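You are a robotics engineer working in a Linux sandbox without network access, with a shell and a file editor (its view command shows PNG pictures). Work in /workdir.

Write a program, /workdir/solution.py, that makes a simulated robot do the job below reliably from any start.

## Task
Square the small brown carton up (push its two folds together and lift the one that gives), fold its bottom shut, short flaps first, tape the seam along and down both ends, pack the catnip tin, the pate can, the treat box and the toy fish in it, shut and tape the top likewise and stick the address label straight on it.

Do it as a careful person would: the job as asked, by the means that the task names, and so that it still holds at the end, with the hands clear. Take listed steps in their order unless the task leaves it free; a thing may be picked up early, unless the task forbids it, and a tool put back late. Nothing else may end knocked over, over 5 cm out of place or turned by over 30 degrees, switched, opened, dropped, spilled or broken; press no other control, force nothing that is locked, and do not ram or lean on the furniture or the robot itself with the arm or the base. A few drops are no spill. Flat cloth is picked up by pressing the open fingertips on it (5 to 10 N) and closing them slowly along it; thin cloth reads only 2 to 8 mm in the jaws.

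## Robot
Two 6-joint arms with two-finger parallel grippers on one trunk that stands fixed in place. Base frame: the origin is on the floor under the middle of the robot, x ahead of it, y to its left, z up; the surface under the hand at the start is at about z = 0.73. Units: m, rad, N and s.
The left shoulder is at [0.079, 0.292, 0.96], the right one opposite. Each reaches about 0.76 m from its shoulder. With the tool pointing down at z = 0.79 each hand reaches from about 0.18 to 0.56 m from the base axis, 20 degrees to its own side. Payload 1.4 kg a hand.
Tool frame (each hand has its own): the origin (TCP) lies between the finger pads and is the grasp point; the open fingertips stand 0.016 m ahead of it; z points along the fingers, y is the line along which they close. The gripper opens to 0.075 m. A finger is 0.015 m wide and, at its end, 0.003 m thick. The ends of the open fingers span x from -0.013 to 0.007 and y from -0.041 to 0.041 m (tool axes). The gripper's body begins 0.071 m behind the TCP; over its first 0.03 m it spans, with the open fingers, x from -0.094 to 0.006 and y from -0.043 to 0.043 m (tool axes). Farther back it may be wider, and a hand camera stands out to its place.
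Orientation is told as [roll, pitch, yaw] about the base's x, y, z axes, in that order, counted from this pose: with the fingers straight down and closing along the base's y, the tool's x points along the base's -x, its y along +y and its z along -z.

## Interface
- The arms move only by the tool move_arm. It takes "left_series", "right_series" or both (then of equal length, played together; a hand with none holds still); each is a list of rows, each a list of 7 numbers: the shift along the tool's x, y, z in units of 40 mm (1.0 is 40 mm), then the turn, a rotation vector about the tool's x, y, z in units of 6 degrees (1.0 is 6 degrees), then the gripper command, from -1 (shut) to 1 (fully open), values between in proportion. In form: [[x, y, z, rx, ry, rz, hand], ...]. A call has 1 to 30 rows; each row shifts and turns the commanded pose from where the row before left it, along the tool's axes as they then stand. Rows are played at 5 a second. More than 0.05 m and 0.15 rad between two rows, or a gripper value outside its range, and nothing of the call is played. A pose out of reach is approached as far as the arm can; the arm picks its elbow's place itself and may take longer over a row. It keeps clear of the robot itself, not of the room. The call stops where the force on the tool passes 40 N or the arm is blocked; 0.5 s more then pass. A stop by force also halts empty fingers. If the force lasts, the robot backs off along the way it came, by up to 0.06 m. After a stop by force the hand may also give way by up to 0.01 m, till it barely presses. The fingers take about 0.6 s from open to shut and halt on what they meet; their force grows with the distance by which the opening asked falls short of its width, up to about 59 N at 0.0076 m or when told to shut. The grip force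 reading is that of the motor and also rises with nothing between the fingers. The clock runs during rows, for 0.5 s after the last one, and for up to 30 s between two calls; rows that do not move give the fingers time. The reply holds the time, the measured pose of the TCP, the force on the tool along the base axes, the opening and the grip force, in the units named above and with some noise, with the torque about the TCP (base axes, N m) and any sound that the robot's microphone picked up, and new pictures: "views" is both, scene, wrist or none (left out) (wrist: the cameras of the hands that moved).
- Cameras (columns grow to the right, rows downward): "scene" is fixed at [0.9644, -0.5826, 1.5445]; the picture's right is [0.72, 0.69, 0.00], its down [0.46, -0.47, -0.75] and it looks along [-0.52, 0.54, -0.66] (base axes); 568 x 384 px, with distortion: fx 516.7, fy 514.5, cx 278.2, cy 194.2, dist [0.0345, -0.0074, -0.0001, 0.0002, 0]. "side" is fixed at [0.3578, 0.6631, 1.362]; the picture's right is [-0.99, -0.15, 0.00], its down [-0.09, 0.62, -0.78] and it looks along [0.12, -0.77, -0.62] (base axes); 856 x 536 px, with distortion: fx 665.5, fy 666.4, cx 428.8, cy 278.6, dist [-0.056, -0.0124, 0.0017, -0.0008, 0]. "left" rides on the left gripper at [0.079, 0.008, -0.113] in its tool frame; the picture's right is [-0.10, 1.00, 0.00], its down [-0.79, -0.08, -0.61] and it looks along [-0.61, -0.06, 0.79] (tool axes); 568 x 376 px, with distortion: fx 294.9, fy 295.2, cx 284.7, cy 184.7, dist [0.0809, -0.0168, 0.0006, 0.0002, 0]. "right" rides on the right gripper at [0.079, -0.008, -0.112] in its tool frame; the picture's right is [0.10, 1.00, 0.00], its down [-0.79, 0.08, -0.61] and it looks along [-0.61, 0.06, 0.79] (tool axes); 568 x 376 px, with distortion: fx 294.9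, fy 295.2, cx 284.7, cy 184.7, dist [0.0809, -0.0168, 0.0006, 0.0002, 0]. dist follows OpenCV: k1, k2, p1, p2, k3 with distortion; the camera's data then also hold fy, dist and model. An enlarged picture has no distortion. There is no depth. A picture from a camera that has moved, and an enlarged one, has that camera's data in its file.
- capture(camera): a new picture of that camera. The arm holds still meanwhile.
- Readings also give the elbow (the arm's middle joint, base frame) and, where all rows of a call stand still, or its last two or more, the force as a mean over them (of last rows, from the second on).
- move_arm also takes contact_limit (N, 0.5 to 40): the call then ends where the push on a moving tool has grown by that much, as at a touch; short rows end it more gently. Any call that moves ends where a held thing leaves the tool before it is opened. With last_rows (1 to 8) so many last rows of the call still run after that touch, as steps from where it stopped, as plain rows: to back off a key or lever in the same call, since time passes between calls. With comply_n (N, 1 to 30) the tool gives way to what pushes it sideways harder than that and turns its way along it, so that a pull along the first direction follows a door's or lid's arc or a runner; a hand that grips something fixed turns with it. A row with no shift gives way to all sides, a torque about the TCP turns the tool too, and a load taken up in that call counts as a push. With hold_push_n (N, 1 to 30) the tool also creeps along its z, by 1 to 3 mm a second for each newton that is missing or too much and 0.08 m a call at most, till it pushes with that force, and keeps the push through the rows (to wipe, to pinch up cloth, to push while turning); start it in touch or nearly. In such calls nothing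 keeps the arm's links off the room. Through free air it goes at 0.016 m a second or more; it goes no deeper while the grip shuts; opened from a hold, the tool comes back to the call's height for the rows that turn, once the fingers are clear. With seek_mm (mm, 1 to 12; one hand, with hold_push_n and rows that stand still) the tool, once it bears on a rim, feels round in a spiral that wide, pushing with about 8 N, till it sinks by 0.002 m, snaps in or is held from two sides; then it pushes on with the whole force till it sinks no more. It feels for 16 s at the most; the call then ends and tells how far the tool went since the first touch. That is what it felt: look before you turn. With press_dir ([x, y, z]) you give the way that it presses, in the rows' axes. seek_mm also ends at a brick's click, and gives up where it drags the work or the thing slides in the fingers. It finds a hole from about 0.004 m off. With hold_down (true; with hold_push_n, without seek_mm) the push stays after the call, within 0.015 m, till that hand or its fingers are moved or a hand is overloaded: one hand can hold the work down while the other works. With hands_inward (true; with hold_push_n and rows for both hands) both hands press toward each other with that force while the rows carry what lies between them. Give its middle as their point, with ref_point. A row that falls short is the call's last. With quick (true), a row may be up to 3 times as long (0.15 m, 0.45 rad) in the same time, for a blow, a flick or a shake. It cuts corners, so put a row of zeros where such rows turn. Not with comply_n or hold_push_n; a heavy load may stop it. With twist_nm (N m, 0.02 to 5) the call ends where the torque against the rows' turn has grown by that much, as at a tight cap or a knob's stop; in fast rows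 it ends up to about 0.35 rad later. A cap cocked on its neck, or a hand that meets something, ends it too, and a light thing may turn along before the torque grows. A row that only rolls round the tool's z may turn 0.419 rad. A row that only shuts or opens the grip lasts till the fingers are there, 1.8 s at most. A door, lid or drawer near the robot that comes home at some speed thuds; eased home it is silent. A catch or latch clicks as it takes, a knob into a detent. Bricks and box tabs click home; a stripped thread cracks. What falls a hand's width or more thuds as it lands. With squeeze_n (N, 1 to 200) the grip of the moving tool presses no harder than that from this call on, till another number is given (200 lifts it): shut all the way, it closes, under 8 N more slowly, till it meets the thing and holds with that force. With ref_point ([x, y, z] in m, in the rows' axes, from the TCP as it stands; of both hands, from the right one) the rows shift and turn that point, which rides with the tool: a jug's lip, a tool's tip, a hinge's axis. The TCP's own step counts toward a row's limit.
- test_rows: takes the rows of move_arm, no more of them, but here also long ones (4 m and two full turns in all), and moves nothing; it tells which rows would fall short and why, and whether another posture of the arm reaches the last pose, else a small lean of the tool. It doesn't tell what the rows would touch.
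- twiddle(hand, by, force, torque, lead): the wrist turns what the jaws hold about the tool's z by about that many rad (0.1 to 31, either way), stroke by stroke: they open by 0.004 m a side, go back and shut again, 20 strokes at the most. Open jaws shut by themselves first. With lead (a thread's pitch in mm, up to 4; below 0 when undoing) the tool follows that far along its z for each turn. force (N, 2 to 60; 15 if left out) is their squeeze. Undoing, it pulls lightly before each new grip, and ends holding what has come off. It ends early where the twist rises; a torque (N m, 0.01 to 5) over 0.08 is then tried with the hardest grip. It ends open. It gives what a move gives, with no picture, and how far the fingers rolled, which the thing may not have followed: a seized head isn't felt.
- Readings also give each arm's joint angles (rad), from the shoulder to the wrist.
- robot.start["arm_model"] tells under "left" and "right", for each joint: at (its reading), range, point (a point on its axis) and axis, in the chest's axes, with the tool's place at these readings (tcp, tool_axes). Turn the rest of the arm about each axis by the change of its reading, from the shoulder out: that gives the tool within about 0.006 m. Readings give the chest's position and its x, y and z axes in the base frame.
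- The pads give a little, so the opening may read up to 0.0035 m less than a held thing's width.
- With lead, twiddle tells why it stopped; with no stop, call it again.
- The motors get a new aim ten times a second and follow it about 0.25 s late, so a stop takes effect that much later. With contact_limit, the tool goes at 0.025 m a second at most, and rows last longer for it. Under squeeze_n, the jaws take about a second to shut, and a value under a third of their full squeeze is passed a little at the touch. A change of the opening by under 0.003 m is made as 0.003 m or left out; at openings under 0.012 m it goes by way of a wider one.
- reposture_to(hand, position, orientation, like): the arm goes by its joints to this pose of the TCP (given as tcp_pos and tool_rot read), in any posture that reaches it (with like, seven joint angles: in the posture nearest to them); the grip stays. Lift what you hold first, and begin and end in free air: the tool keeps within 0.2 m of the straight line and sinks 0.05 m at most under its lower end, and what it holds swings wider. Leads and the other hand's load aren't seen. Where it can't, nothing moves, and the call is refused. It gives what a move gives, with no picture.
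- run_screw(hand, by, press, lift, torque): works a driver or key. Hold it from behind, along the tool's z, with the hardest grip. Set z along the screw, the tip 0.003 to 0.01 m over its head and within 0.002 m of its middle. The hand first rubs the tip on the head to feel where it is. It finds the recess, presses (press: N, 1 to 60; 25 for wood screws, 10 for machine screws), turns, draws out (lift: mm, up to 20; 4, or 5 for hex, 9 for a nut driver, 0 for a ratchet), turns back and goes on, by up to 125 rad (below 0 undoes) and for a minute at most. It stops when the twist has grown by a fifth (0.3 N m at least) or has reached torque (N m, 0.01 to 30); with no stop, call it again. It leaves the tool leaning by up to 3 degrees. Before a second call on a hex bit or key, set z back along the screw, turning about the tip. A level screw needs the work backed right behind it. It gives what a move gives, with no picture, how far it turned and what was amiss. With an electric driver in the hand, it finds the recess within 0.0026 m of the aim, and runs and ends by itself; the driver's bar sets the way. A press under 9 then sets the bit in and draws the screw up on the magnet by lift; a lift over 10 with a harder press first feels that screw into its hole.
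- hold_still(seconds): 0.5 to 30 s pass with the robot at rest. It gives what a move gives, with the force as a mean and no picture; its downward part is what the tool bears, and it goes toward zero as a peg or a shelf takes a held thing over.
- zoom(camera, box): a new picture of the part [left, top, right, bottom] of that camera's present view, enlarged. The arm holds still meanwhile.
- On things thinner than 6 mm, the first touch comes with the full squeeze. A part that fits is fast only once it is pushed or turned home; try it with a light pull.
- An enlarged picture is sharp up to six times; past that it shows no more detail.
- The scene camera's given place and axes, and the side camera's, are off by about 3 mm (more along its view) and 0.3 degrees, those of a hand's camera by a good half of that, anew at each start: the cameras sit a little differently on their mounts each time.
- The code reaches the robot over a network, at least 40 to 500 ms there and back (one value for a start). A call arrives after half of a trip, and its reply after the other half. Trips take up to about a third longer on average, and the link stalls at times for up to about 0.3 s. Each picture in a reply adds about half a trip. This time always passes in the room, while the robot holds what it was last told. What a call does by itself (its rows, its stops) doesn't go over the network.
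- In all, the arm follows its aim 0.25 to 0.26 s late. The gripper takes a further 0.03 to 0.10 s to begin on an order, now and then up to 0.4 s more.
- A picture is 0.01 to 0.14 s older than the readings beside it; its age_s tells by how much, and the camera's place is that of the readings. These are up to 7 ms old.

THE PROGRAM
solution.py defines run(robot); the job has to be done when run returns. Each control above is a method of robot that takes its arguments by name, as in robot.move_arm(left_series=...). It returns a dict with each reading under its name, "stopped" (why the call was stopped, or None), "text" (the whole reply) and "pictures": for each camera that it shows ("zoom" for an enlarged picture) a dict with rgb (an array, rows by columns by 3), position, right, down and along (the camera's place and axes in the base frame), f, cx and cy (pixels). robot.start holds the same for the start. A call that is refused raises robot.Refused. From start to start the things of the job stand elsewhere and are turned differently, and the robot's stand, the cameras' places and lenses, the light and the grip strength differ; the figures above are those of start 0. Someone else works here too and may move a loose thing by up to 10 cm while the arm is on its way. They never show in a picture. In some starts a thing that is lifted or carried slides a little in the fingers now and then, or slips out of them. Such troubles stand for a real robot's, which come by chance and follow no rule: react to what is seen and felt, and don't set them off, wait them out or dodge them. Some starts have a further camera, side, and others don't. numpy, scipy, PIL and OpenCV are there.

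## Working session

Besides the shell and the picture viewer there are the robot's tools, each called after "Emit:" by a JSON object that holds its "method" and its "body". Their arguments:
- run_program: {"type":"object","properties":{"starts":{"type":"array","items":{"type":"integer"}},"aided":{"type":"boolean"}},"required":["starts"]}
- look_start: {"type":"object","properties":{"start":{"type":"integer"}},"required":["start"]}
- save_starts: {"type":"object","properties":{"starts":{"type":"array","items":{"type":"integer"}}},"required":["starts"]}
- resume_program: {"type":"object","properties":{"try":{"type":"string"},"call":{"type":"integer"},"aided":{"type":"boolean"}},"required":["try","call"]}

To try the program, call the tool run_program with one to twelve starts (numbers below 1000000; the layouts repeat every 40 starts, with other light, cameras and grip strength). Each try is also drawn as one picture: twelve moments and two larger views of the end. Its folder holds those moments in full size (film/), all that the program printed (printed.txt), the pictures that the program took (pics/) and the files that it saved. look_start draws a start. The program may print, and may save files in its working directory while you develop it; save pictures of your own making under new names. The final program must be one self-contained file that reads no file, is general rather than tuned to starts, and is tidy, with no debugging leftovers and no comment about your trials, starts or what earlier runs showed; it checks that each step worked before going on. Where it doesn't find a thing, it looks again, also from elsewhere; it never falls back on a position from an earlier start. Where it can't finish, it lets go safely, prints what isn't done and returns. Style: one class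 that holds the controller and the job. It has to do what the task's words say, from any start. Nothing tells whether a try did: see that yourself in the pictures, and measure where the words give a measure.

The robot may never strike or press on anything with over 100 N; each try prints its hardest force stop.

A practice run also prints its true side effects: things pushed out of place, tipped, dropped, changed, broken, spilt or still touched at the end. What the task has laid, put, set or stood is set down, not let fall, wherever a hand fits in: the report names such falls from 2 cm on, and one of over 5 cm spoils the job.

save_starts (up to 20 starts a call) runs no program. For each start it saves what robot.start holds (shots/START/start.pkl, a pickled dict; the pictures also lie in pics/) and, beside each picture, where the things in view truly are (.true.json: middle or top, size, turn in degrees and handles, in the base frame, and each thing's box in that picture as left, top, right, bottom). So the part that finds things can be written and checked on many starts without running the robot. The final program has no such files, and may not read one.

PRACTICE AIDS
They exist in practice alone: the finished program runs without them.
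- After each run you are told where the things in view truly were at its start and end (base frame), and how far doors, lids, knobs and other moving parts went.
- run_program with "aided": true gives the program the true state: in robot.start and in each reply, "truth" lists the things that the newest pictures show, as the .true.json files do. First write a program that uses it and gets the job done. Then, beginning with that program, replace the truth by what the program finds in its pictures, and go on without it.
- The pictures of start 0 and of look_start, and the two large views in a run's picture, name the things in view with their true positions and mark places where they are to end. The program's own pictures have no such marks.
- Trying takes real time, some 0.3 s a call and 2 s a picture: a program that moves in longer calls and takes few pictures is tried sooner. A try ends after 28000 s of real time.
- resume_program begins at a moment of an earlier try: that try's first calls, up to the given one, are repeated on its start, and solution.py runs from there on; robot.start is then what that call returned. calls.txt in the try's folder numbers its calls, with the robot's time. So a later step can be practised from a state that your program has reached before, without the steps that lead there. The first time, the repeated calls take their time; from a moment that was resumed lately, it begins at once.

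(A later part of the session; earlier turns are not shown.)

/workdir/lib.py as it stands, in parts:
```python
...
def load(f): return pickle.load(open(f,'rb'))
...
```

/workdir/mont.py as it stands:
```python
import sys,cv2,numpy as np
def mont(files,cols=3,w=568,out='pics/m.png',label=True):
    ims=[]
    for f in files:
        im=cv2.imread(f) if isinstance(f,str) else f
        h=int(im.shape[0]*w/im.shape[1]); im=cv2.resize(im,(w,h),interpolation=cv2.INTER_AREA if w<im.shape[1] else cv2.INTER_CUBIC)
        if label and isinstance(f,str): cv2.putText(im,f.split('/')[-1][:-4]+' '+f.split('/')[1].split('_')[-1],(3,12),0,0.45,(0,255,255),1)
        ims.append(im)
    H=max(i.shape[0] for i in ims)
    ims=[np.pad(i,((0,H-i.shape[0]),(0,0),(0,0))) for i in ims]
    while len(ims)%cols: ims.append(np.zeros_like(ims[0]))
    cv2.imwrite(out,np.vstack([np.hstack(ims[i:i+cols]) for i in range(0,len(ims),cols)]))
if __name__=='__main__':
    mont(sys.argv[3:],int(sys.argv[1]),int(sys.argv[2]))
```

```bash
cd /workdir; ls runs/077_start101/pics | sed -n 1,400p | tr '\n' ' ' | cut -c1-2500; echo; sed -n 428,460p runs/077_start101/calls.txt | cut -c1-170; cat src/65_seeing*
```

```text
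000_left.json 000_left.png 000_right.json 000_right.png 000_scene.json 000_scene.png 000_side.json 000_side.png 003_left.json 003_left.png 004_right.json 004_right.png 006_left.json 006_left.png 008_right.json 008_right.png 011_left.json 011_left.png 012_right.json 012_right.png 014_left.json 014_left.png 015_right.json 015_right.png 020_left.json 020_left.png 021_right.json 021_right.png 024_left.json 024_left.png 025_right.json 025_right.png 027_left.json 027_left.png 028_right.json 028_right.png 031_left.json 031_left.png 032_right.json 032_right.png 037_left.json 037_left.png 038_right.json 038_right.png 040_left.json 040_left.png 042_right.json 042_right.png 045_left.json 045_left.png 046_right.json 046_right.png 048_left.json 048_left.png 050_right.json 050_right.png 054_left.json 054_left.png 055_right.json 055_right.png 059_right.json 059_right.png 079_right.json 079_right.png 094_right.json 094_right.png 113_right.json 113_right.png 136_left.json 136_left.png 137_right.json 137_right.png 150_left.json 150_left.png 151_right.json 151_right.png 166_left.json 166_left.png 167_right.json 167_right.png 184_left.json 184_left.png 185_right.json 185_right.png 226_left.json 226_left.png 227_right.json 227_right.png 236_side.json 236_side.png 237_zoom.json 237_zoom.png 239_zoom.json 239_zoom.png 241_zoom.json 241_zoom.png 247_left.json 247_left.png 248_right.json 248_right.png 263_zoom.json 263_zoom.png 268_left.json 268_left.png 269_right.json 269_right.png 282_zoom.json 282_zoom.png 287_left.json 287_left.png 288_right.json 288_right.png 292_left.json 292_left.png 305_left.json 305_left.png 310_left.json 310_left.png 311_right.json 311_right.png 321_left.json 321_left.png 322_right.json 322_right.png 339_zoom.json 339_zoom.png 354_zoom.json 354_zoom.png 359_left.json 359_left.png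 360_right.json 360_right.png 363_left.json 363_left.png 376_left.json 376_left.png 386_left.json 386_left.png 390_left.json 390_left.png 401_left.json 401_left.png 402_right.json 402_right.png 403_zoom.json 403_zoom.png 414_left.json 414_left.png 415_right.json 415_right.png 420_zoom.json 420_zoom.png 423_left.json 423_left.png 424_right.json 424_right.png 428_zoom.json 428_zoom.png 432_left.json 432_left.png 433_right.json 433_right.png 439_zoom.json 439_zoom.png 442_left.json 442_left.png 443_right.json 443_right.png 454_left.json 454_left.png 455_right.json 455_right.png 457_left.json 457_left.png 467_left.json 467_left.png 468_right.json 468_right.png 477_zoom.json 477_zoom.

428 982.2 s move_arm
429 982.4 s zoom
430 984.4 s move_arm
431 985.6 s reposture_to
432 987.3 s hold_still
433 989.0 s move_arm
434 990.1 s reposture_to
435 990.3 s zoom
436 992.7 s move_arm
437 999.7 s move_arm
438 1000.9 s move_arm
439 1008.1 s move_arm
440 1009.4 s move_arm
441 1010.3 s move_arm
442 1011.2 s move_arm
443 1012.3 s move_arm
444 1013.8 s move_arm
445 1014.7 s move_arm
446 1016.0 s move_arm
447 1017.4 s move_arm
448 1022.1 s move_arm
449 1023.2 s move_arm
450 1024.6 s move_arm
451 1033.4 s move_arm
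452 1034.3 s move_arm
453 1035.2 s move_arm
454 1036.1 s move_arm
455 1037.0 s move_arm
456 1043.5 s move_arm
457 1044.4 s move_arm
458 1045.3 s zoom
459 1052.6 s move_arm
460 1053.7 s move_arm

    # ------------------------------------------------------------ seeing where things are

    def screens(self, *but):
        """The faces of the tall things, which may hide others."""
        faces = [face for name in (CARD, FEEDER) if name in self.things and name not in but
                 for face in posed(self.things[name], looks_of(name))]
        if CARTON in self.things and CARTON not in but:
            faces += carton_looks(self.things[CARTON], self.shear, self.flaps)
        return faces

    def tiles(self, near, radius, height, yaws):
        """Guesses 0.1 m apart that cover the table within this radius."""
        steps = np.arange(-8, 9) * 0.1
        spots = [np.add(near[:2], step) for step in itertools.product(steps, steps) if np.hypot(*step) <= radius]
        return [level(x, y, height, yaw) for x, y in spots for yaw in yaws
                if self.front - 0.05 < x < self.front + 0.6 and -0.8 < y < self.side + 0.05]

    def search(self, name, pictures, near, radius, needed=RECOGNISED, stances=(np.eye(4),)):
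        """Whether these pictures show a thing within this radius; if so, it is remembered."""
        yaws = SQUARE * np.arange({TIN: len(stances), CAN: len(stances), BOX: 2, CARD: 1}.get(name, 4))
        guesses = self.tiles(near, radius, MAT + GUN_HEIGHT * (name == GUN), yaws)
        return bool(guesses) and self.recognise(name, pictures, guesses, 0.05, SQUARE / 2, needed, stances)

    def recognise(self, name, pictures, guesses, reach, turn, needed=RECOGNISED, stances=(np.eye(4),)):
        def fit(stance):
            faces, turns = posed(stance, looks_of(name)), name not in ROUND or is_on_edge(stance)
            score, T = locate(pictures, faces, guesses, reach, turn * turns, self.screens(name), taken)
            if len(stances) > 1: self.note("stance", round(score, 2))  #dev
            return score - 0.02 * is_on_edge(stance), T @ stance

        taken = [self.things[other][:3, 3] for other in ROUND if other != name and other in self.things]
        score, T = max(map(fit, stances), key=lambda fit: fit[0])
        self.note("see", name, round(score, 2), T[:2, 3], round(np.degrees(yaw_of(T))), "EDGE" * is_on_edge(T))  #dev
        if score > needed:
            self.remember(name, T)
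            if name == FEEDER:
                self.remember(LABEL, T @ ON_FEEDER)
        return score > needed

    def survey(self):
        """Calibrate, and find the mat's edges and everything on it."""
        pictures = self.calibrate()
        xs, ys = np.arange(0.05, 0.8, 0.004), np.arange(-0.6, 0.8, 0.004)
        plane = np.stack(np.broadcast_arrays(xs[:, None], ys, MAT), -1)
        mat = sum(cv2.remap(mat_mask(p["rgb"]) & ~p["hidden"], np.float32(project(p, plane)), None, cv2.INTER_NEAREST)
                  for p in pictures) >= 2
        self.front, self.side = xs[mat.sum(1) > 60].min(), ys[mat.sum(0) > 25].max()
        self.solids["table"] = [(pose((self.front + 0.415, self.side - 0.725, MAT - 0.02)), vec(0.44, 0.735, 0.02))]
        self.note("mat", self.front, self.side); self.record("survey", None, pictures)  #dev
        middle = vec(self.front + 0.25, self.side - 0.35, MAT)
        for name in (CARD, FEEDER, GUN, *SIZE):
            if not self.search(name, pictures, middle, 0.55):
                self.find(name, middle)
        self.gun_home = self.things[GUN]
        self.find_carton(pictures, middle, [(ON_LONG_WALL, self.shear)])

    def see(self, name, hand):
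        """Look at a thing from where the hand is, and go looking for it if it is not there."""
        pictures, opening = [self.look(hand)], self.opening[hand]
        self.record("see", name, pictures)  #dev
        if not self.recognise(name, pictures, [self.things[name]], 0.012, 0.25):
            self.find(name, self.things[name][:3, 3])
            self.park(OTHER[hand])
            self.opening[hand] = opening

    def find(self, name, near):
        """Look for a thing under the place where it last was, in the carton if that is open, and all over the table."""
        if name in SIZE and self.see_on_feeder(name, near):
            return
        near = np.r_[near[:2], MAT]
        inside = [(apply(self.things[CARTON], -0.02 * Z), 0.06, CERTAIN)] if self.flaps[0].max() < -0.2 else []
        table = [(vec(self.front + 0.2, self.side - aside, MAT), 0.12, RECOGNISED)
                 for aside in (0.65, 0.9, 1.15, 0.4, 0.15)]
        pictures, nearby = [], (near, 0.12, RECOGNISED)
        for spot, radius, needed in [nearby, *inside, nearby, *table, (near, 0.12, GLIMPSED)]:
            pictures.append(self.look_at(spot, radius, screens=self.screens(name), earlier=pictures))
            self.record("find", name, pictures)  #dev
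            if self.search(name, pictures, spot, 0.15 if len(pictures) == 1 else 0.3, needed, stances_of(name)):
                return
        self.vain_searches += 1
        raise (RuntimeError if self.vain_searches < 3 else LookupError)(f"the {name} is nowhere to be seen")

    def see_on_feeder(self, name, near):
        """Whether one of the goods has come down from this place onto the feeder. It takes two views to tell."""
        top, pictures = shifted(self.things[FEEDER], FEEDER_HEIGHT * Z), []
        if near[2] < top[2, 3] - 0.01 or norm((near - top[:3, 3])[:2]) > 0.2:
            return False
        for _ in range(2):
            pictures.append(self.look_at(top[:3, 3], 0.09, self.screens(FEEDER), pictures))
        self.record("feeder", name, pictures)  #dev
        guesses = [top @ level(*spot, SQUARE * turn) for spot in oblong(0, 0, 0, 0.03, 0.03) for turn in range(4)]
        return self.recognise(name, pictures, guesses, 0.03, SQUARE / 2, (RECOGNISED + CERTAIN) / 2)

    def see_carton(self):
        """Bring the carton's pose and shape up to date."""
        if not self.carton_seen:
            self.pictures = self.views()
            self.record("carton", None, self.pictures)  #dev
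            if not self.follow_carton(self.things[CARTON]):
                shapes = [(stance, SQUARE) for stance in STANCES] + [(ON_LONG_WALL, shear) for shear in (FLAT, 0.5, 1)]
                possible = 1 if self.flaps.min() > 1.2 else len(STANCES) if self.flaps.max() > 1.5 else len(shapes)
                self.find_carton(self.pictures, self.things[CARTON][:3, 3], shapes[:possible])
        self.carton_seen = True
        return True

    def follow_carton(self, K):
        """Whether the newest pictures show the carton near K."""
        def base(stance, half):
            return K @ level(0, 0, 0, half * np.pi) @ inverse(stance_pose(stance, self.shear, self.flaps))

        stance, half = max(itertools.product(STANCES, (0, 1)), key=lambda key: base(*key)[2, 2] - 0.01 * key[1])
        guess, flaps = level(*K[:2, 3], MAT, yaw_of(base(stance, half))), np.roll(self.flaps, 2 * half, axis=1)
        fit = fit_carton(self.pictures, [guess], 0.1, 0.5, stance, self.shear, flaps, self.screens(CARTON))
        unmoved = self.carried and fit[0] > GLIMPSED and np.less(apart(K, fit[1]), (0.008, 0.07)).all()
        return unmoved or self.accept_carton(CERTAIN, *fit)

    def find_carton(self, pictures, near, shapes):
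        """Try these stances and shears all round a place, with further pictures until the fit is good."""
        guesses = self.tiles(near, 0.3, MAT, SQUARE * np.arange(4))
        for needed in np.linspace(CERTAIN, RECOGNISED, 3):
            fit = max((fit_carton(pictures, guesses, 0.05, SQUARE / 2, *shape, self.flaps, self.screens(CARTON))
                       for shape in shapes), key=lambda fit: fit[0])
            if self.accept_carton(needed, *fit):
                return
            likeliest = fit[1][:3, 3] if fit[0] > 0.4 else near
            self.pictures = pictures = [*pictures, self.look_at(likeliest, 0.2, earlier=pictures)]
        raise RuntimeError("the carton is not recognised")

    def accept_carton(self, needed, score, K, shear, flaps):
        self.note("see carton", round(score, 2), K[:3, 3], "yaw %.0f up %.0f shear %.0f" % (np.degrees(yaw_of(K)), K[2, 2], np.degrees(shear)), np.degrees(flaps[0]).round())  #dev
        if score > needed:
            self.shear, self.flaps = shear, flaps
            self.remember(CARTON, K)
        return score > needed

    def see_packed(self, name):
        """Whether one of the goods lies in the carton. If it should but is not seen there, it is looked for."""
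        self.see_carton()
        T = self.things[name]
        if self.is_packed(name) and locate(self.pictures, looks_of(name), [T], 0.02, 0.25, self.screens())[0] < 0.35:
            self.find(name, T[:3, 3])
        return self.is_packed(name)

    def see_tape(self):
        """Whether both long flaps differ in colour near the seam and farther out, all along it."""
        self.see_carton()
        seam, along = self.things[CARTON] @ SEAM, np.linspace(-0.09, 0.09, 10)
        spots = apply(seam, [(x, y, 0) for y in (-0.012, 0.012, -0.052, 0.052) for x in along])

        def shows_tape(picture):
            middle, beside = brownness(picture, spots).reshape(2, 2, -1)
            return abs(middle - np.fmax(*beside)) > 0.08

        def is_shown():
            self.note("tape", [round(shows_tape(picture).mean(), 2) for picture in self.pictures])  #dev
            return np.any([shows_tape(picture) for picture in self.pictures], axis=0).mean() > 0.75

        if not is_shown():
            self.pictures.append(self.look_at(seam[:3, 3], 0.12, earlier=self.pictures))
        return is_shown()

    def see_label(self):
        """Whether the label lies on the carton's top."""
        self.see_carton()
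        guesses = [self.things[CARTON] @ SEAM @ pose((x, y, 0)) for x in (-0.03, 0.03) for y in (-0.03, 0.03)]
        return self.recognise(LABEL, self.pictures, guesses, 0.03, 0.5, CERTAIN)

    def label_waits(self):
        """Whether the label lies on its feeder."""
        T = self.things[FEEDER] @ ON_FEEDER
        pictures = [self.look_at(T[:3, 3], 0.08, self.screens(FEEDER))]
        self.record("label", None, pictures)  #dev
        self.park(*HANDS)
        return self.recognise(LABEL, pictures, [T], 0.006, 0.1)

    def gun_slide(self):
        """How far the hand's camera shows the gun to have slid in the jaws; endless if it is not recognised there."""
        pictures, T = [self.look(LEFT)], self.here(LEFT) @ inverse(self.carried[LEFT][1])
        self.record("grip", T, pictures)  #dev
        score, slide = max((align(pictures, looks_of(GUN), T @ pose(slide * X), 0, 0, 0.001, ())[0], slide)
                           for slide in np.linspace(-0.02, 0.02, 41))
        self.note("see grip", round(score, 2), round(slide * 1000))  #dev
        return abs(slide) if score > 0.3 else np.inf
```

```bash
cd /workdir; cd runs/077_start101/pics; ls -la 4[0-9][0-9]_left.png | head -30; cd /workdir; python3 mont.py 3 568 runs/077_start101/pics/390_left.png runs/077_start101/pics/442_left.png runs/077_start101/pics/454_left.png runs/077_start101/pics/457_left.png runs/077_start101/pics/467_left.png runs/077_start101/s0485_trouble_side.jpg; python3 - <<'E'
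import pickle
d=pickle.load(open('/workdir/runs/077_start101/data.pkl','rb'))
print(type(d), len(d))
for i,r in enumerate(d):
    print(i, [ (x if not isinstance(x,(list,dict)) and not hasattr(x,'shape') else type(x).__name__) for x in (r if isinstance(r,(list,tuple)) else r.values())])
E
```

```text
-rw-r--r-- 1 agent agent 280374 Jan  1  1970 401_left.png
-rw-r--r-- 1 agent agent 337798 Jan  1  1970 414_left.png
-rw-r--r-- 1 agent agent 339726 Jan  1  1970 423_left.png
-rw-r--r-- 1 agent agent 338757 Jan  1  1970 432_left.png
-rw-r--r-- 1 agent agent 339508 Jan  1  1970 442_left.png
-rw-r--r-- 1 agent agent 339023 Jan  1  1970 454_left.png
-rw-r--r-- 1 agent agent 315155 Jan  1  1970 457_left.png
-rw-r--r-- 1 agent agent 281761 Jan  1  1970 467_left.png
<class 'list'> 116
0 ['survey', None, 'list', 42, 'dict', 'dict']
1 ['see', 'catnip tin', 'list', 45, 'dict', 'dict']
2 ['see', 'pate can', 'list', 61, 'dict', 'dict']
3 ['see', 'toy fish', 'list', 74, 'dict', 'dict']
4 ['see', 'treat box', 'list', 90, 'dict', 'dict']
5 ['carton', None, 'list', 111, 'dict', 'dict']
6 ['carton', None, 'list', 123, 'dict', 'dict']
7 ['carton', None, 'list', 136, 'dict', 'dict']
8 ['carton', None, 'list', 152, 'dict', 'dict']
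9 ['carton', None, 'list', 191, 'dict', 'dict']
10 ['carton', None, 'list', 210, 'dict', 'dict']
11 ['carton', None, 'list', 230, 'dict', 'dict']
12 ['carton', None, 'list', 247, 'dict', 'dict']
13 ['see', 'tape gun', 'list', 250, 'dict', 'dict']
14 ['see', 'tape gun', 'list', 263, 'dict', 'dict']
15 ['carton', None, 'list', 268, 'dict', 'dict']
16 ['carton', None, 'list', 278, 'dict', 'dict']
17 ['carton', None, 'list', 314, 'dict', 'dict']
18 ['see', 'tape gun', 'list', 317, 'dict', 'dict']
19 ['grip', 'ndarray', 'list', 329, 'dict', 'dict']
20 ['see', 'tape gun', 'list', 339, 'dict', 'dict']
21 ['see', 'tape gun', 'list', 343, 'dict', 'dict']
22 ['grip', 'ndarray', 'list', 353, 'dict', 'dict']
23 ['carton', None, 'list', 354, 'dict', 'dict']
24 ['carton', None, 'list', 366, 'dict', 'dict']
25 ['carton', None, 'list', 375, 'dict', 'dict']
26 ['carton', None, 'list', 383, 'dict', 'dict']
27 ['carton', None, 'list', 393, 'dict', 'dict']
28 ['carton', None, 'list', 404, 'dict', 'dict']
29 ['see', 'tape gun', 'list', 406, 'dict', 'dict']
30 ['grip', 'ndarray', 'list', 416, 'dict', 'dict']
31 ['carton', None, 'list', 417, 'dict', 'dict']
32 ['carton', None, 'list', 450, 'dict', 'dict']
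33 ['see', 'tape gun', 'list', 455, 'dict', 'dict']
34 ['find', 'tape gun', 'list', 457, 'dict', 'dict']
35 ['carton', None, 'list', 462, 'dict', 'dict']
36 ['see', 'tape gun', 'list', 467, 'dict', 'dict']
37 ['find', 'tape gun', 'list', 469, 'dict', 'dict']
38 ['find', 'tape gun', 'list', 472, 'dict', 'dict']
39 ['find', 'tape gun', 'list', 474, 'dict', 'dict']
40 ['find', 'tape gun', 'list', 476, 'dict', 'dict']
41 ['find', 'tape gun', 'list', 478, 'dict', 'dict']
42 ['find', 'tape gun', 'list', 480, 'dict', 'dict']
43 ['find', 'tape gun', 'list', 482, 'dict', 'dict']
44 ['see', 'tape gun', 'list', 490, 'dict', 'dict']
45 ['find', 'tape gun', 'list', 503, 'dict', 'dict']
46 ['see', 'tape gun', 'list', 508, 'dict', 'dict']
47 ['find', 'tape gun', 'list', 510, 'dict', 'dict']
48 ['see', 'tape gun', 'list', 516, 'dict', 'dict']
49 ['find', 'tape gun', 'list', 519, 'dict', 'dict']
50 ['see', 'tape gun', 'list', 525, 'dict', 'dict']
51 ['find', 'tape gun', 'list', 527, 'dict', 'dict']
52 ['find', 'tape gun', 'list', 529, 'dict', 'dict']
53 ['see', 'tape gun', 'list', 535, 'dict', 'dict']
54 ['find', 'tape gun', 'list', 548, 'dict', 'dict']
55 ['find', 'tape gun', 'list', 550, 'dict', 'dict']
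56 ['find', 'tape gun', 'list', 552, 'dict', 'dict']
57 ['find', 'tape gun', 'list', 554, 'dict', 'dict']
58 ['find', 'tape gun', 'list', 556, 'dict', 'dict']
59 ['find', 'tape gun', 'list', 559, 'dict', 'dict']
60 ['find', 'tape gun', 'list', 561, 'dict', 'dict']
61 ['find', 'tape gun', 'list', 564, 'dict', 'dict']
62 ['carton', None, 'list', 570, 'dict', 'dict']
63 ['see', 'tape gun', 'list', 576, 'dict', 'dict']
64 ['find', 'tape gun', 'list', 578, 'dict', 'dict']
65 ['see', 'tape gun', 'list', 585, 'dict', 'dict']
66 ['find', 'tape gun', 'list', 588, 'dict', 'dict']
67 ['find', 'tape gun', 'list', 590, 'dict', 'dict']
68 ['see', 'tape gun', 'list', 596, 'dict', 'dict']
69 ['find', 'tape gun', 'list', 598, 'dict', 'dict']
70 ['see', 'tape gun', 'list', 604, 'dict', 'dict']
71 ['find', 'tape gun', 'list', 606, 'dict', 'dict']
72 ['see', 'tape gun', 'list', 612, 'dict', 'dict']
73 ['find', 'tape gun', 'list', 614, 'dict', 'dict']
74 ['find', 'tape gun', 'list', 617, 'dict', 'dict']
75 ['see', 'tape gun', 'list', 623, 'dict', 'dict']
76 ['find', 'tape gun', 'list', 625, 'dict', 'dict']
77 ['carton', None, 'list', 630, 'dict', 'dict']
78 ['see', 'tape gun', 'list', 635, 'dict', 'dict']
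79 ['find', 'tape gun', 'list', 638, 'dict', 'dict']
80 ['find', 'tape gun', 'list', 640, 'dict', 'dict']
81 ['see', 'tape gun', 'list', 646, 'dict', 'dict']
82 ['find', 'tape gun', 'list', 648, 'dict', 'dict']
83 ['see', 'tape gun', 'list', 654, 'dict', 'dict']
84 ['find', 'tape gun', 'list', 657, 'dict', 'dict']
85 ['find', 'tape gun', 'list', 659, 'dict', 'dict']
86 ['see', 'tape gun', 'list', 665, 'dict', 'dict']
87 ['find', 'tape gun', 'list', 678, 'dict', 'dict']
88 ['see', 'tape gun', 'list', 683, 'dict', 'dict']
89 ['find', 'tape gun', 'list', 685, 'dict', 'dict']
90 ['find', 'tape gun', 'list', 688, 'dict', 'dict']
91 ['find', 'tape gun', 'list', 690, 'dict', 'dict']
92 ['find', 'tape gun', 'list', 692, 'dict', 'dict']
93 ['find', 'tape gun', 'list', 694, 'dict', 'dict']
94 ['find', 'tape gun', 'list', 696, 'dict', 'dict']
95 ['find', 'tape gun', 'list', 698, 'dict', 'dict']
96 ['find', 'tape gun', 'list', 700, 'dict', 'dict']
97 ['see', 'tape gun', 'list', 708, 'dict', 'dict']
98 ['find', 'tape gun', 'list', 711, 'dict', 'dict']
99 ['find', 'tape gun', 'list', 713, 'dict', 'dict']
100 ['find', 'tape gun', 'list', 715, 'dict', 'dict']
101 ['find', 'tape gun', 'list', 717, 'dict', 'dict']
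102 ['find', 'tape gun', 'list', 719, 'dict', 'dict']
103 ['find', 'tape gun', 'list', 721, 'dict', 'dict']
104 ['find', 'tape gun', 'list', 723, 'dict', 'dict']
105 ['find', 'tape gun', 'list', 725, 'dict', 'dict']
106 ['carton', None, 'list', 733, 'dict', 'dict']
107 ['see', 'tape gun', 'list', 739, 'dict', 'dict']
108 ['find', 'tape gun', 'list', 742, 'dict', 'dict']
109 ['find', 'tape gun', 'list', 744, 'dict', 'dict']
110 ['find', 'tape gun', 'list', 746, 'dict', 'dict']
111 ['find', 'tape gun', 'list', 748, 'dict', 'dict']
112 ['find', 'tape gun', 'list', 750, 'dict', 'dict']
113 ['find', 'tape gun', 'list', 752, 'dict', 'dict']
114 ['find', 'tape gun', 'list', 754, 'dict', 'dict']
115 ['find', 'tape gun', 'list', 756, 'dict', 'dict']
```

View /workdir/pics/m.png

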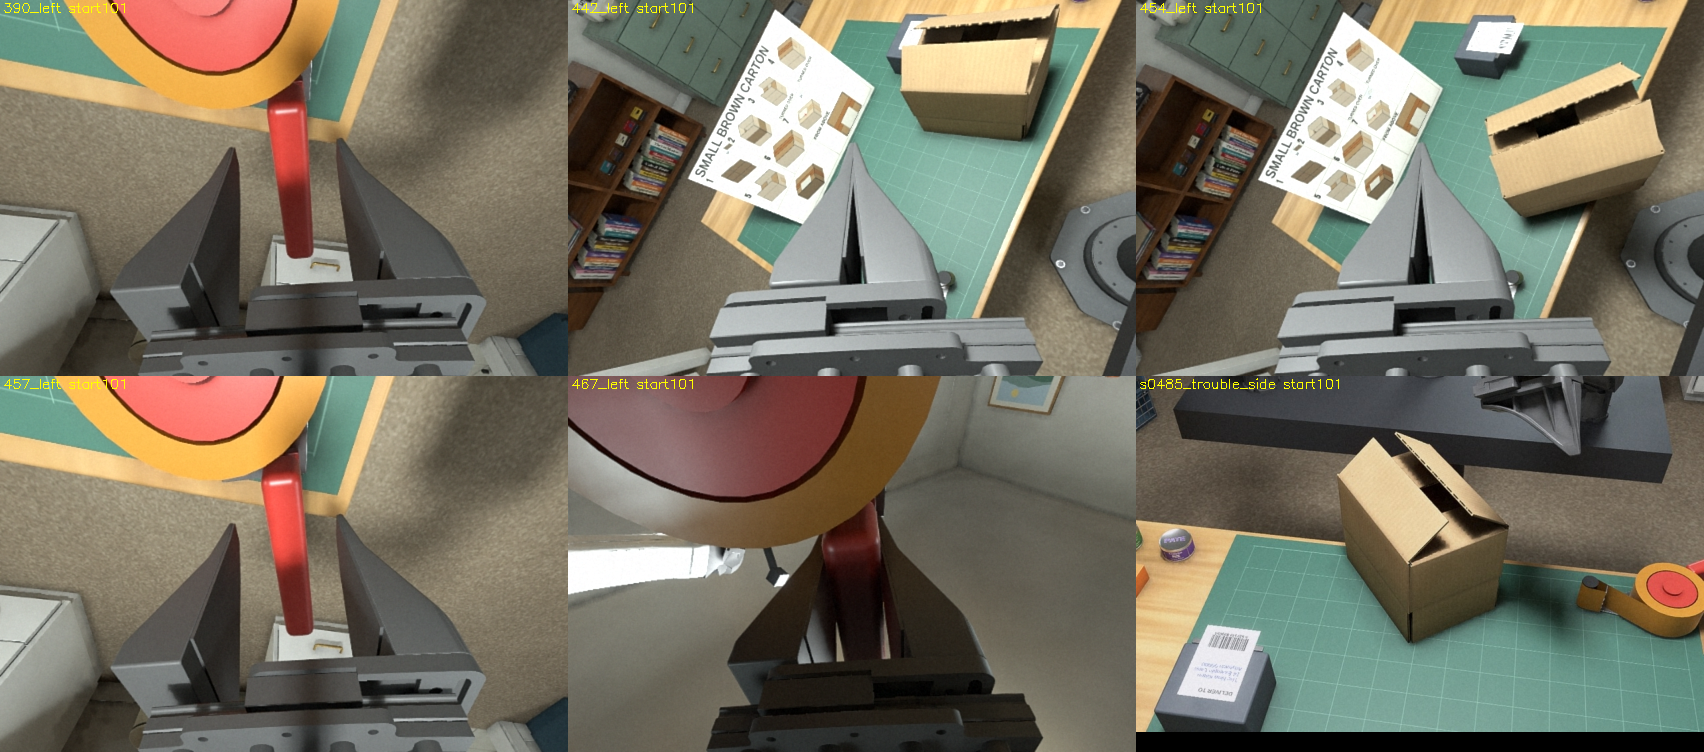

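```bash
cd /workdir; cat dev/f1.py; cat src/70_goods*; sed -n 270,392p src/75_carton*
```

```text
def experiment(s):
    import time; t0=time.time()
    s.watch=(); s.step=getattr(s,'step',0)
    while s.step<min(len(s.steps()),LAST):
        f=s.steps()[s.step][1]; n=f.__name__
        if n=='turn_over': s.end='top'; s.carton_seen=not MOCK
        if MOCK: print(n)
        f(); s.step+=1; s.mark('%d'%s.step); s.note('DONE',n,'real %.0f cpu %.0f'%(time.time()-t0,time.process_time()))
    s.watch=('address label','','red tape gun'); s.snap('done',s.things[CARTON][:3,3],.4)
LAST=99
def noisy(name,mean,sd):
    f=getattr(Packer,name)
    def g(s,*a):
        r=f(s,*a)
        if MOCK and NOISE:
            e=NOISE*RNG.normal(mean,sd); K=s.things[CARTON]; M=level(*(K[:2,3]+e[:2]/1000),0,np.radians(e[2]))@pose(-K[:3,3]*(1,1,0))
            for k in [n for n in SIZE if s.is_packed(n)]+[CARTON]: s.remember(k,M@s.things[k])
        return r
    setattr(Dev,name,g)
for a in (('drag_flat',(0,0,0),(9,10,4)),('push_folds',(0,-22,0),(5,7,2)),('tip_up',(-10,0,-2),(6,6,3)),('shift_carton',(0,0,0),(5,5,2)),('slide_carton',(0,0,0),(5,5,2)),('roll_over',(-5,0,0),(5,5,3)),
          ('fold_pair',(6,0,-1),(4,4,2)),('crease',(5,0,0),(3,3,2)),('spread_pair',(5,0,0),(4,4,2))): noisy(*a)

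    # ------------------------------------------------------------ carrying things

    def remember(self, name, T):
        """Note where a thing is. What lies in the carton goes with it."""
        if name == CARTON and CARTON in self.things:
            for good in filter(self.is_packed, SIZE):
                self.remember(good, T @ inverse(self.things[CARTON]) @ self.things[good])
        self.things[name] = T
        self.solids[name] = (carton_panels(T, self.shear, self.flaps) if name == CARTON
                             else [(T @ pose(middle), vec(*half)) for middle, half in PARTS[name]])

    @contextlib.contextmanager
    def as_if_holding(self, hand, name, grasp):
        real, self.carried = self.carried, {**self.carried, hand: (name, grasp)}
        try:
            yield
        finally:
            self.carried = real

    def check_hold(self, hand):
        name, grasp = self.carried[hand]
        if self.jaws(hand) < GRIPPED[name] / 2:
            T = self.here(hand) @ inverse(grasp)
            del self.carried[hand]
            self.remember(name, level(*T[:2, 3], self.things[name][2, 3], yaw_of(T)))
            self.mislaid.append((name, T[:3, 3]))
            raise RuntimeError(f"the {name} is not in the hand")

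    def pick_up(self, hand, name, grasp):
        """Take a thing, after a last look at it from close by."""
        expected = self.things[name]
        self.park(OTHER[hand])
        self.reach(hand, shifted(expected @ grasp, HOVER * Z))
        self.see(name, hand)
        distance, angle = apart(expected, self.things[name])
        require(distance < 0.015 and angle < 0.25, f"the {name} is not where it was")
        target = self.things[name] @ grasp
        self.reach(hand, shifted(target, 0.035 * Z), 0.003)
        self.move(0.03, **{hand: target})
        self.settle(hand, tries=2)
        self.grip(SOFT_SQUEEZE, **{hand: 0.0})
        if name == GUN:
            self.grip(**{hand: 0.0})
        self.carried[hand] = name, grasp
        del self.solids[name]
        jolt = self.move(0.06, **{hand: shifted(target, 0.03 * Z)})
        self.check_hold(hand)
        require(not jolt, f"the {name} has shifted in the hand")

    def put_down(self, hand, T):
        name, grasp = self.carried[hand]
        self.reach(hand, shifted(T @ grasp, 0.03 * Z))
        self.check_hold(hand)
        self.move(0.04, **{hand: shifted(T @ grasp, -0.002 * Z)})
        self.release(hand, T, 0.02)
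        self.move(**{hand: shifted(T @ grasp, HOVER * Z)})

    def release(self, hand, T, play):
        name, _ = self.carried.pop(hand)
        self.remember(name, T)
        self.stay(hand)
        self.grip(**{hand: GRIPPED[name] + play})

    # ------------------------------------------------------------ the goods

    def packing_grasp(self, name, T):
        """How easily the right hand takes a thing at T in the way that packing needs, and that grasp."""
        self.opening[RIGHT] = GRIPPED[name] + 0.022
        boxes = self.boxes(name)
        grasps = [grasp_on(name, yaw, STOWAGE[name][3]) for yaw in grasp_yaws(name)]
        ease, (grasp,) = self.best(lambda least, grasp: self.ease(RIGHT, hovering(T @ grasp), boxes, least=least),
                                   grasps, enough=0.7)
        return -1 if is_on_edge(T) else ease, grasp

    def is_aside(self, name):
        T = self.things[name]
        return T[1, 3] < min(-0.29, self.side - 0.73) and self.packing_grasp(name, T)[0] > 0.35

    def set_aside(self, name):
        """Take one of the goods to a free place on the right, or else nearer to the right arm."""
        T, boxes = self.things[name], self.boxes(name)
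        if is_on_edge(T):
            return self.lay_flat(name)
        self.opening, around = dict.fromkeys(HANDS, GRIPPED[name] + 0.022), boxes
        if T[2, 3] > MAT + FEEDER_HEIGHT / 2:
            sunk = [(shifted(part, -0.025 * Z), half) for part, half in self.solids[FEEDER] + self.solids[LABEL]]
            around = self.boxes(name, FEEDER, LABEL, also=sunk)

        def rate(least, hand, askew, lean, tilt, yaw):
            quality = 1 - 0.4 * (hand == LEFT) - 0.4 * abs(askew) - 0.8 * abs(lean) - 0.15 * abs(tilt)
            poses = hovering(T @ grasp_on(name, yaw + askew, tilt, lean))
            return quality * min(1, self.ease(hand, poses, around, least=0.45 * max(least, 0)) / 0.45)

        askews = (0,) if name in ROUND else (0, 0.35, -0.35)
        leans = (0, 0.2, -0.2) + (0.35, -0.35) * (name == FISH)
        tilts = 0, -0.2, 0.2, -0.4, -0.55, -0.7, -0.8, -0.88
        ease, (hand, askew, lean, tilt, yaw) = self.best(rate, (RIGHT, LEFT), askews, leans, tilts, grasp_yaws(name),
                                                         enough=0.88)
        self.note("pick", name, hand, round(ease, 2), [askew, lean, tilt, yaw])  #dev
        if ease < 0.1:
            return self.rake(name)
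        grasp, aligned = grasp_on(name, yaw + askew, tilt, lean), grasp_on(name, yaw, tilt)
        edge = min(-0.31, self.side - 0.75)
        spots = sorted(itertools.product(np.arange(self.front + 0.05, 0.65, 0.03), np.arange(-0.7, 0.3, 0.03)),
                       key=lambda spot: np.hypot(spot[0] - 0.34, spot[1] + 0.45) + 2 * max(0, spot[1] - edge))
        others = self.boxes("table", name)

        def rate_place(least, spot, turn):
            place = level(*spot, MAT, yaw_of(T) + turn)
            room = min(ball_gaps(placed(place, outline(*SIZE[name][:2], 0.005)), others).min() / 0.04 - 0.4,
                       1 if spot[1] < edge else 0.2)
            room = room if room <= least else min(room, self.ease(hand, hovering(place @ aligned), boxes, least=least))
            return room if room <= max(least, 0.3) else min(room, max(self.packing_grasp(name, place)[0], 0.3))

        room, (spot, turn) = self.best(rate_place, spots, (0, -0.5, 0.5, -1, 1, -1.5, 1.5), enough=0.55)
        self.note("pick", "spot", round(room, 2), vec(*spot), turn)  #dev
        require(room > 0, f"there is no free place for the {name}")
        self.pick_up(hand, name, grasp)
        self.carried[hand] = name, aligned
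        self.put_down(hand, level(*spot, MAT, yaw_of(T) + turn))

    def lay_flat(self, name):
        """Grip one of the goods that has come to stand on edge, and lean it over till it sinks onto its face."""
        ((T, half),), boxes = self.solids[name], self.boxes(name)
        foot, thickness = np.r_[T[:2, 3], MAT], 2 * half[2]
        self.opening = dict.fromkeys(HANDS, thickness + 0.028)

        def plan(first, skew, side, flip):
            over = side * T[:3, 2]
            axis, edge = np.cross(Z, over), foot + half[2] * over
            grasp = tool(2 * T[:3, 3] - foot - 0.026 * Z, skew * axis - Z, flip * over)
            way = [pose(edge, rot(angle * axis)) @ pose(-edge) @ grasp for angle in np.linspace(first, 0.9, 4)]
            return [way[0] @ pose(-0.055 * Z), *way, way[-1] @ pose(-0.045 * Z)]

        ease, (*picks, hand) = self.best(
            lambda least, *p: self.ease(p[-1], plan(*p[:-1]), boxes, least=least),
            (0, 0.25), (0, 0.4, -0.4, 0.9, -0.9), (1, -1), (1, -1), (RIGHT, LEFT), enough=0.5)
        self.note("pick", "lay flat", round(ease, 2), picks, hand)  #dev
        if ease <= 0:
            return self.rake(name)
        above, *way, clear = plan(*picks)
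        self.park(OTHER[hand])
        self.reach(hand, above)
        self.move(0.04, **{hand: way[0]})
        self.grip(SOFT_SQUEEZE, **{hand: 0.0})
        self.snap("edge", foot, .3, ("scene",))  #dev
        self.move(0.05, **{hand: way})
        self.grip(**{hand: thickness + 0.015})
        self.snap("leant", foot, .3, ("scene",))  #dev
        self.move(0.03, **{hand: [clear, shifted(clear, 0.02 * Z)]})
        self.find(name, foot)

    def rake(self, name):
        """Draw a thing that cannot be gripped nearer, with the fingertips over its far edge."""
        T = self.solids[name][0][0]
        hand = LEFT if T[1, 3] > 0 else RIGHT
        self.opening[hand] = 0.0
        outward = np.arctan2(T[1, 3] - 0.3 * SIGN[hand], T[0, 3] - 0.06)
        top = apply(T, -0.018 * (name == BOX) * np.sign(T[:3, 0] @ heading(outward)) * X) + (T[2, 3] - MAT - 0.008) * Z

        def plan(beyond, tilt, roll):
            on = level(*top, outward) @ tool(beyond * X, X * np.sin(tilt) - Z * np.cos(tilt), Y) @ level(0, 0, 0, roll)
            return [shifted(on, 0.03 * Z), on, shifted(on, -0.1 * heading(outward))]

        above, on, drawn = plan(*self.pick(hand, plan, (0.045, 0.035, 0.028, 0.02, 0.01, 0), (0.6, 0.8, 0.9, 1.0, 1.1),
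                                           (0, 0.75, -0.75), but=(name,), enough=0.15))
        self.park(OTHER[hand])
        self.reach(hand, above)
        self.push[hand] = -3 * Z, TIP * Z
        self.move(0.04, **{hand: on})
        self.move(0.04, **{hand: drawn})
        self.push.clear()
        self.move(**{hand: shifted(drawn, HOVER * Z)})
        self.remember(name, shifted(self.things[name], -0.08 * heading(outward)))
        self.find(name, self.things[name][:3, 3])

    def clear_mat(self):
        for name in sorted(SIZE, key=lambda name: norm(self.things[name][:2, 3] - (0.06, -0.3))):
            self.achieve(lambda: self.is_aside(name), lambda: self.set_aside(name), park=False)

    def way_out(self, T, slide):
        """Poses of the right hand that lead up out of the carton from T, each nudged to where it has most room."""
        boxes, scale = self.boxes("table"), vec(1, 1, 0, 8, 8, 8)

        def nudged(T, x):
            return pose(T[:3, 3] + (x * scale)[:3], rot((x * scale)[3:]) @ T[:3, :3])

        def misfit(x, T):
            q = self.posture(RIGHT, nudged(T, x))
            room = np.r_[ball_gaps(self.balls(RIGHT, q), boxes).min(0), joint_margins(q) / 8]
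            return np.r_[np.maximum(1 - room / EASY_GAP, 0) ** 2, 20 * x]

        way = [T, shifted(T, 0.003 * Z - slide), shifted(T, 0.02 * Z - slide)]
        while way[-1][2, 3] < MAT + 0.235:
            T = shifted(way[-1], 0.02 * Z)
            way.append(nudged(T, least_squares(misfit, np.zeros(6), args=(T,), x_scale=0.005, max_nfev=12).x))
        self.note("pick", "way", [round(self.ease(RIGHT, [T], self.boxes(*SIZE)), 2) for T in way])  #dev
        return way

    def packing_ease(self, K, least):
        poses = [T for name in STOWAGE for T in hovering(K @ stowed(name)[1])]
        return self.ease(RIGHT, poses, self.boxes(CARTON, *SIZE), least=least)

    def heap_at(self, name, place):
        """The height of whatever has fallen onto a thing's place in the carton."""
        footprint = placed(place, outline(*np.multiply(SIZE[name][:2], 0.65), 0.008))
        tops = [box_corners(self.solids[other])[..., 2].max() for other in SIZE
                if other != name and ball_gaps(footprint, stacked(self.solids[other])).min() < 0]
        return max(tops, default=place[2, 3]) - place[2, 3]

    def stow(self, name):
        """Set one of the goods down on its place in the carton."""
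        self.bring_carton(self.packing_ease, *PACKING_PLACE)
        ease, grasp = self.packing_grasp(name, self.things[name])
        if ease < 0.1:
            return self.set_aside(name)
        self.pick_up(RIGHT, name, grasp)
        K = self.things[CARTON]
        self.see_carton()
        require(apart(K, self.things[CARTON])[0] < 0.02, "the carton is not where it was")
        place, target = (self.things[CARTON] @ T for T in stowed(name))
        place, target = (shifted(T, self.heap_at(name, place) * Z) for T in (place, target))
        way = self.way_out(target, STOWAGE[name][2] * K[:3, 0])
        self.reach(RIGHT, way[-1])
        self.check_hold(RIGHT)
        for stretch in (way[:7:-1], way[7:3:-1], way[3::-1]):
            self.settle(RIGHT, within=0.0025, tries=2)
            self.move(0.06, right=stretch)
            self.err("stow", RIGHT)  #dev
            require(norm(self.lag(RIGHT)) < 0.014, "the hand does not get into the carton")
        self.snap("in", K[:3, 3] + .1 * Z, .45, ("scene",))  #dev
        self.release(RIGHT, place, 0.01)
        self.move(0.08, right=way[1:])

    def is_packed(self, name):
        return all(abs(apply(inverse(self.things[CARTON]), self.things[name][:3, 3])) < (LENGTH / 2, WIDTH / 2, 0.06))

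    def spread_flaps(self):
        def spreading_ease(K, least):
            return 1.3 * min(self.straddling_plan(K, hand, pair, SPREADING, least / 1.3)[0] for hand in HANDS)

        pair = SHORT if self.flaps[0, SHORT::2].max() > -0.3 else LONG
        self.bring_carton(spreading_ease, *PACKING_PLACE)
        self.spread_pair(pair)

    def pack(self):
        """Bend the flaps outward, so that the hand fits in, and set the goods down inside."""
        self.achieve(lambda: self.see_carton() and self.flaps[0].max() < -0.3, self.spread_flaps)
        for name in STOWAGE:
            self.achieve(lambda: self.see_packed(name), lambda: self.stow(name))
        self.remember(CARTON, standing)
        self.move(0.08, **{hand: way[3:-3]})
        self.snap("mid", K[:3, 3] + .05 * Z, .6, ("scene",))  #dev
        self.move(0.04, **{hand: way[-3:-1]})
        self.snap("up", K[:3, 3] + .05 * Z, .6, ("scene",)); self.err("up", hand)  #dev
        self.grip(**{hand: 0.03})
        self.move(**{hand: way[-1]})

    def pinch(self, *hands):
        self.grip(FLAP_SQUEEZE, **{h: 0.0 for h in hands})
        require(min(map(self.jaws, hands)) > 0.0012, "the flap is not between the fingers")

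    def clamp(self, ways):
        """Come down beside the carton and press on it from both sides, by the first three poses of each hand's way."""
        self.opening = dict.fromkeys(HANDS, FULL_OPENING)
        for hand, way in ways.items():
            self.reach(hand, way[0])
        self.move(0.08, **{h: way[1] for h, way in ways.items()})
        self.settle(*HANDS, tries=2)
        self.push = {h: (5 * unit((way[2] - way[1])[:3, 3]), vec(0, SIGN[h] * FULL_OPENING / 2, TIP))
                     for h, way in ways.items()}
        self.move(0.03, **{h: way[2] for h, way in ways.items()})
        self.err("clamp", *HANDS)  #dev

    def slide_carton(self, target):
        """Clamp the lying or closed carton near the upper edges of two opposite walls and slide it to `target`."""
        motion = target @ inverse(self.things[CARTON])
        moved = [CARTON, *filter(self.is_packed, SIZE)]

        def plan(hand, *style):
            wall, half = max(self.solids[CARTON][:4], key=lambda panel: SIGN[hand] * panel[0][1, 1])
            point, outward = apply(wall, wall[2, :3].round() * (half - 0.018)), unit(wall[:3, 1] * (1, 1, 0))
            poses = [pad_on(hand, point + out * outward + up * Z, SIGN[hand] * outward, *style, FULL_OPENING)
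                     for out, up in ((0.017, 0.048), (0.013, 0), (0.002, 0))]
            return poses + [motion @ T for T in poses[::-1]]

        self.opening = dict.fromkeys(HANDS, FULL_OPENING)
        styles = (0.75, 0.85), (0.2, 0.5, 0, -0.2)
        ways = {h: plan(h, *self.pick(h, lambda *p: plan(h, *p), *styles, but=moved, enough=0.5)) for h in HANDS}
        self.clamp(ways)
        self.remember(CARTON, target)
        self.move(0.05, **{h: way[3] for h, way in ways.items()})
        self.snap("slid", target[:3, 3] + .05 * Z, .7, ("scene",)); self.err("slid", *HANDS)  #dev
        self.push.clear()
        self.move(0.06, **{h: way[4:] for h, way in ways.items()})

    def roll_over(self):
        """Clamp the upturned carton near an upper corner, lift it till it hangs and lay it on its far short wall."""
        K = self.carton_frame(X)
        ahead, across, height = K[:3, 0], np.cross(Z, K[:3, 0]), 2 * LONG_HINGE + FLAP + BOARD / 2
        foot = np.r_[(K[:3, 3] + (LENGTH / 2 + BOARD) * ahead)[:2], MAT]
        radius = (height - 0.025) * Z - (LENGTH - 0.018) * ahead
        upright = np.arctan2(-radius @ ahead, radius[2])
        stages = [(0, 0, 0.045, 0.015), (0, 0, 0, 0.01),
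                  *((upright * part, 0.6 * part, 0, 0) for part in np.arange(6) / 5),
                  (upright, 0.7, 0.008, 0), (upright, 1, 0.008, 0),
                  *((angle, 1, 0, 0) for angle in np.linspace(upright + 0.1, SQUARE, 5)),
                  (SQUARE, 1, 0, 0.012), (SQUARE, 1, 0.045, 0.015)]

        def motion(spot, angle, part, up):
            slide = vec(*spot, MAT) - height / 2 * ahead - foot
            return pose(foot + part * slide + up * Z, rot(angle * across)) @ pose(-foot)

        def plan(hand, spot, tilt, swing, lean):
            corner = foot + radius + SIGN[hand] * (WIDTH / 2 + BOARD) * across
            return [pad_on(hand, apply(motion(spot, angle, part, up), corner + SIGN[hand] * out * across), across, tilt,
                           lean - swing * min(1, angle / upright), FULL_OPENING) for angle, part, up, out in stages]

        def rate(least, spot):
            ease = room(*(motion(spot, *stage[:3]) @ K for stage in stages[1:-1])) / 2
            self.opening = {h: FULL_OPENING for h in HANDS}
            for hand in HANDS if ease > least else ():
                rating, styles[hand, spot] = self.best(
                    lambda floor, *p: self.ease(hand, plan(hand, spot, *p), boxes, least=max(least, floor)),
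                    (0.75, 0.85), (0.6, 0.3, 0), (0.5, 0.7, 0.2, 0.9), enough=0.5)
                ease = min(ease, rating)
            lying = motion(spot, SQUARE, 1, 0) @ K
            return ease if ease <= least else min(ease, self.tipping_plan(lying, SQUARE, least)[0])

        room, boxes, styles = self.room_gauge(self.shear, K), self.boxes(CARTON), {}
        ease, (spot,) = self.best(rate, [s for s in self.spots((0.45, 0.03)) if s[0] > self.front + 0.09], enough=0.4)
        self.note("pick", "roll over", round(ease, 2), vec(*spot), [styles.get((h, spot)) for h in HANDS])  #dev
        require(ease > 0, "there is no room to turn the carton over")
        ways = {h: plan(h, spot, *styles[h, spot]) for h in HANDS}
        self.clamp(ways)
        self.move(0.06, **{h: way[3:8] for h, way in ways.items()})
        self.snap("hang", K[:3, 3] + .05 * Z, .7, ("scene",)); self.err("hang", *HANDS)  #dev
        require((self.lag(LEFT) - self.lag(RIGHT)) @ across < 0.02, "the carton has slipped from the hands")
        self.remember(CARTON, motion(spot, SQUARE, 1, 0) @ K)
        self.move(0.06, **{h: way[8:-2] for h, way in ways.items()})
        self.push.clear()
        self.move(0.06, **{h: way[-2:] for h, way in ways.items()})

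    def stand_up(self):
        """Bring the end that is to be worked on to the top."""
        self.achieve(lambda: self.see_carton() and self.things[CARTON][2, 2] > 0.5,
                     lambda: self.roll_over() if self.things[CARTON][2, 2] < -0.5 else self.tip_up())

    def turn_over(self):
        self.shear, self.flaps = np.pi - self.shear, self.flaps[::-1, [2, 1, 0, 3]]
        self.remember(CARTON, self.things[CARTON] @ pose(R=rot(np.pi * X)))
        self.stand_up()

    def carton_frame(self, toward):
        """The carton's pose, with its length counted in the direction nearer to `toward`."""
        if self.things[CARTON][:3, 0] @ toward < 0:
            self.flaps = np.roll(self.flaps, 2, axis=1)
            self.remember(CARTON, self.things[CARTON] @ level(0, 0, 0, np.pi))
        return self.things[CARTON]

    def shift_carton(self, target):
        """Lift the open carton by a long flap and take it as far toward `target` as one grip allows."""
        K = self.things[CARTON]

        def plan(part, skew, hand, index, flip):
            grasp = inverse(K) @ self.solids[CARTON][index][0] @ tool(0.005 * Z, skew * X - Z, flip * Y)
            way = [blend(K, target, step) @ grasp for step in np.linspace(0, part, 5)]
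            lifted = [shifted(T, 0.006 * Z) for T in way]
            return [way[0] @ pose(-0.05 * Z), way[0], *lifted, way[-1], way[-1] @ pose(-0.05 * Z)]

        self.opening = {h: 0.06 for h in HANDS}
        boxes = self.boxes(CARTON)
        ease, picks = self.best(lambda least, *p: self.ease(p[2], plan(*p), boxes, least=least),
```

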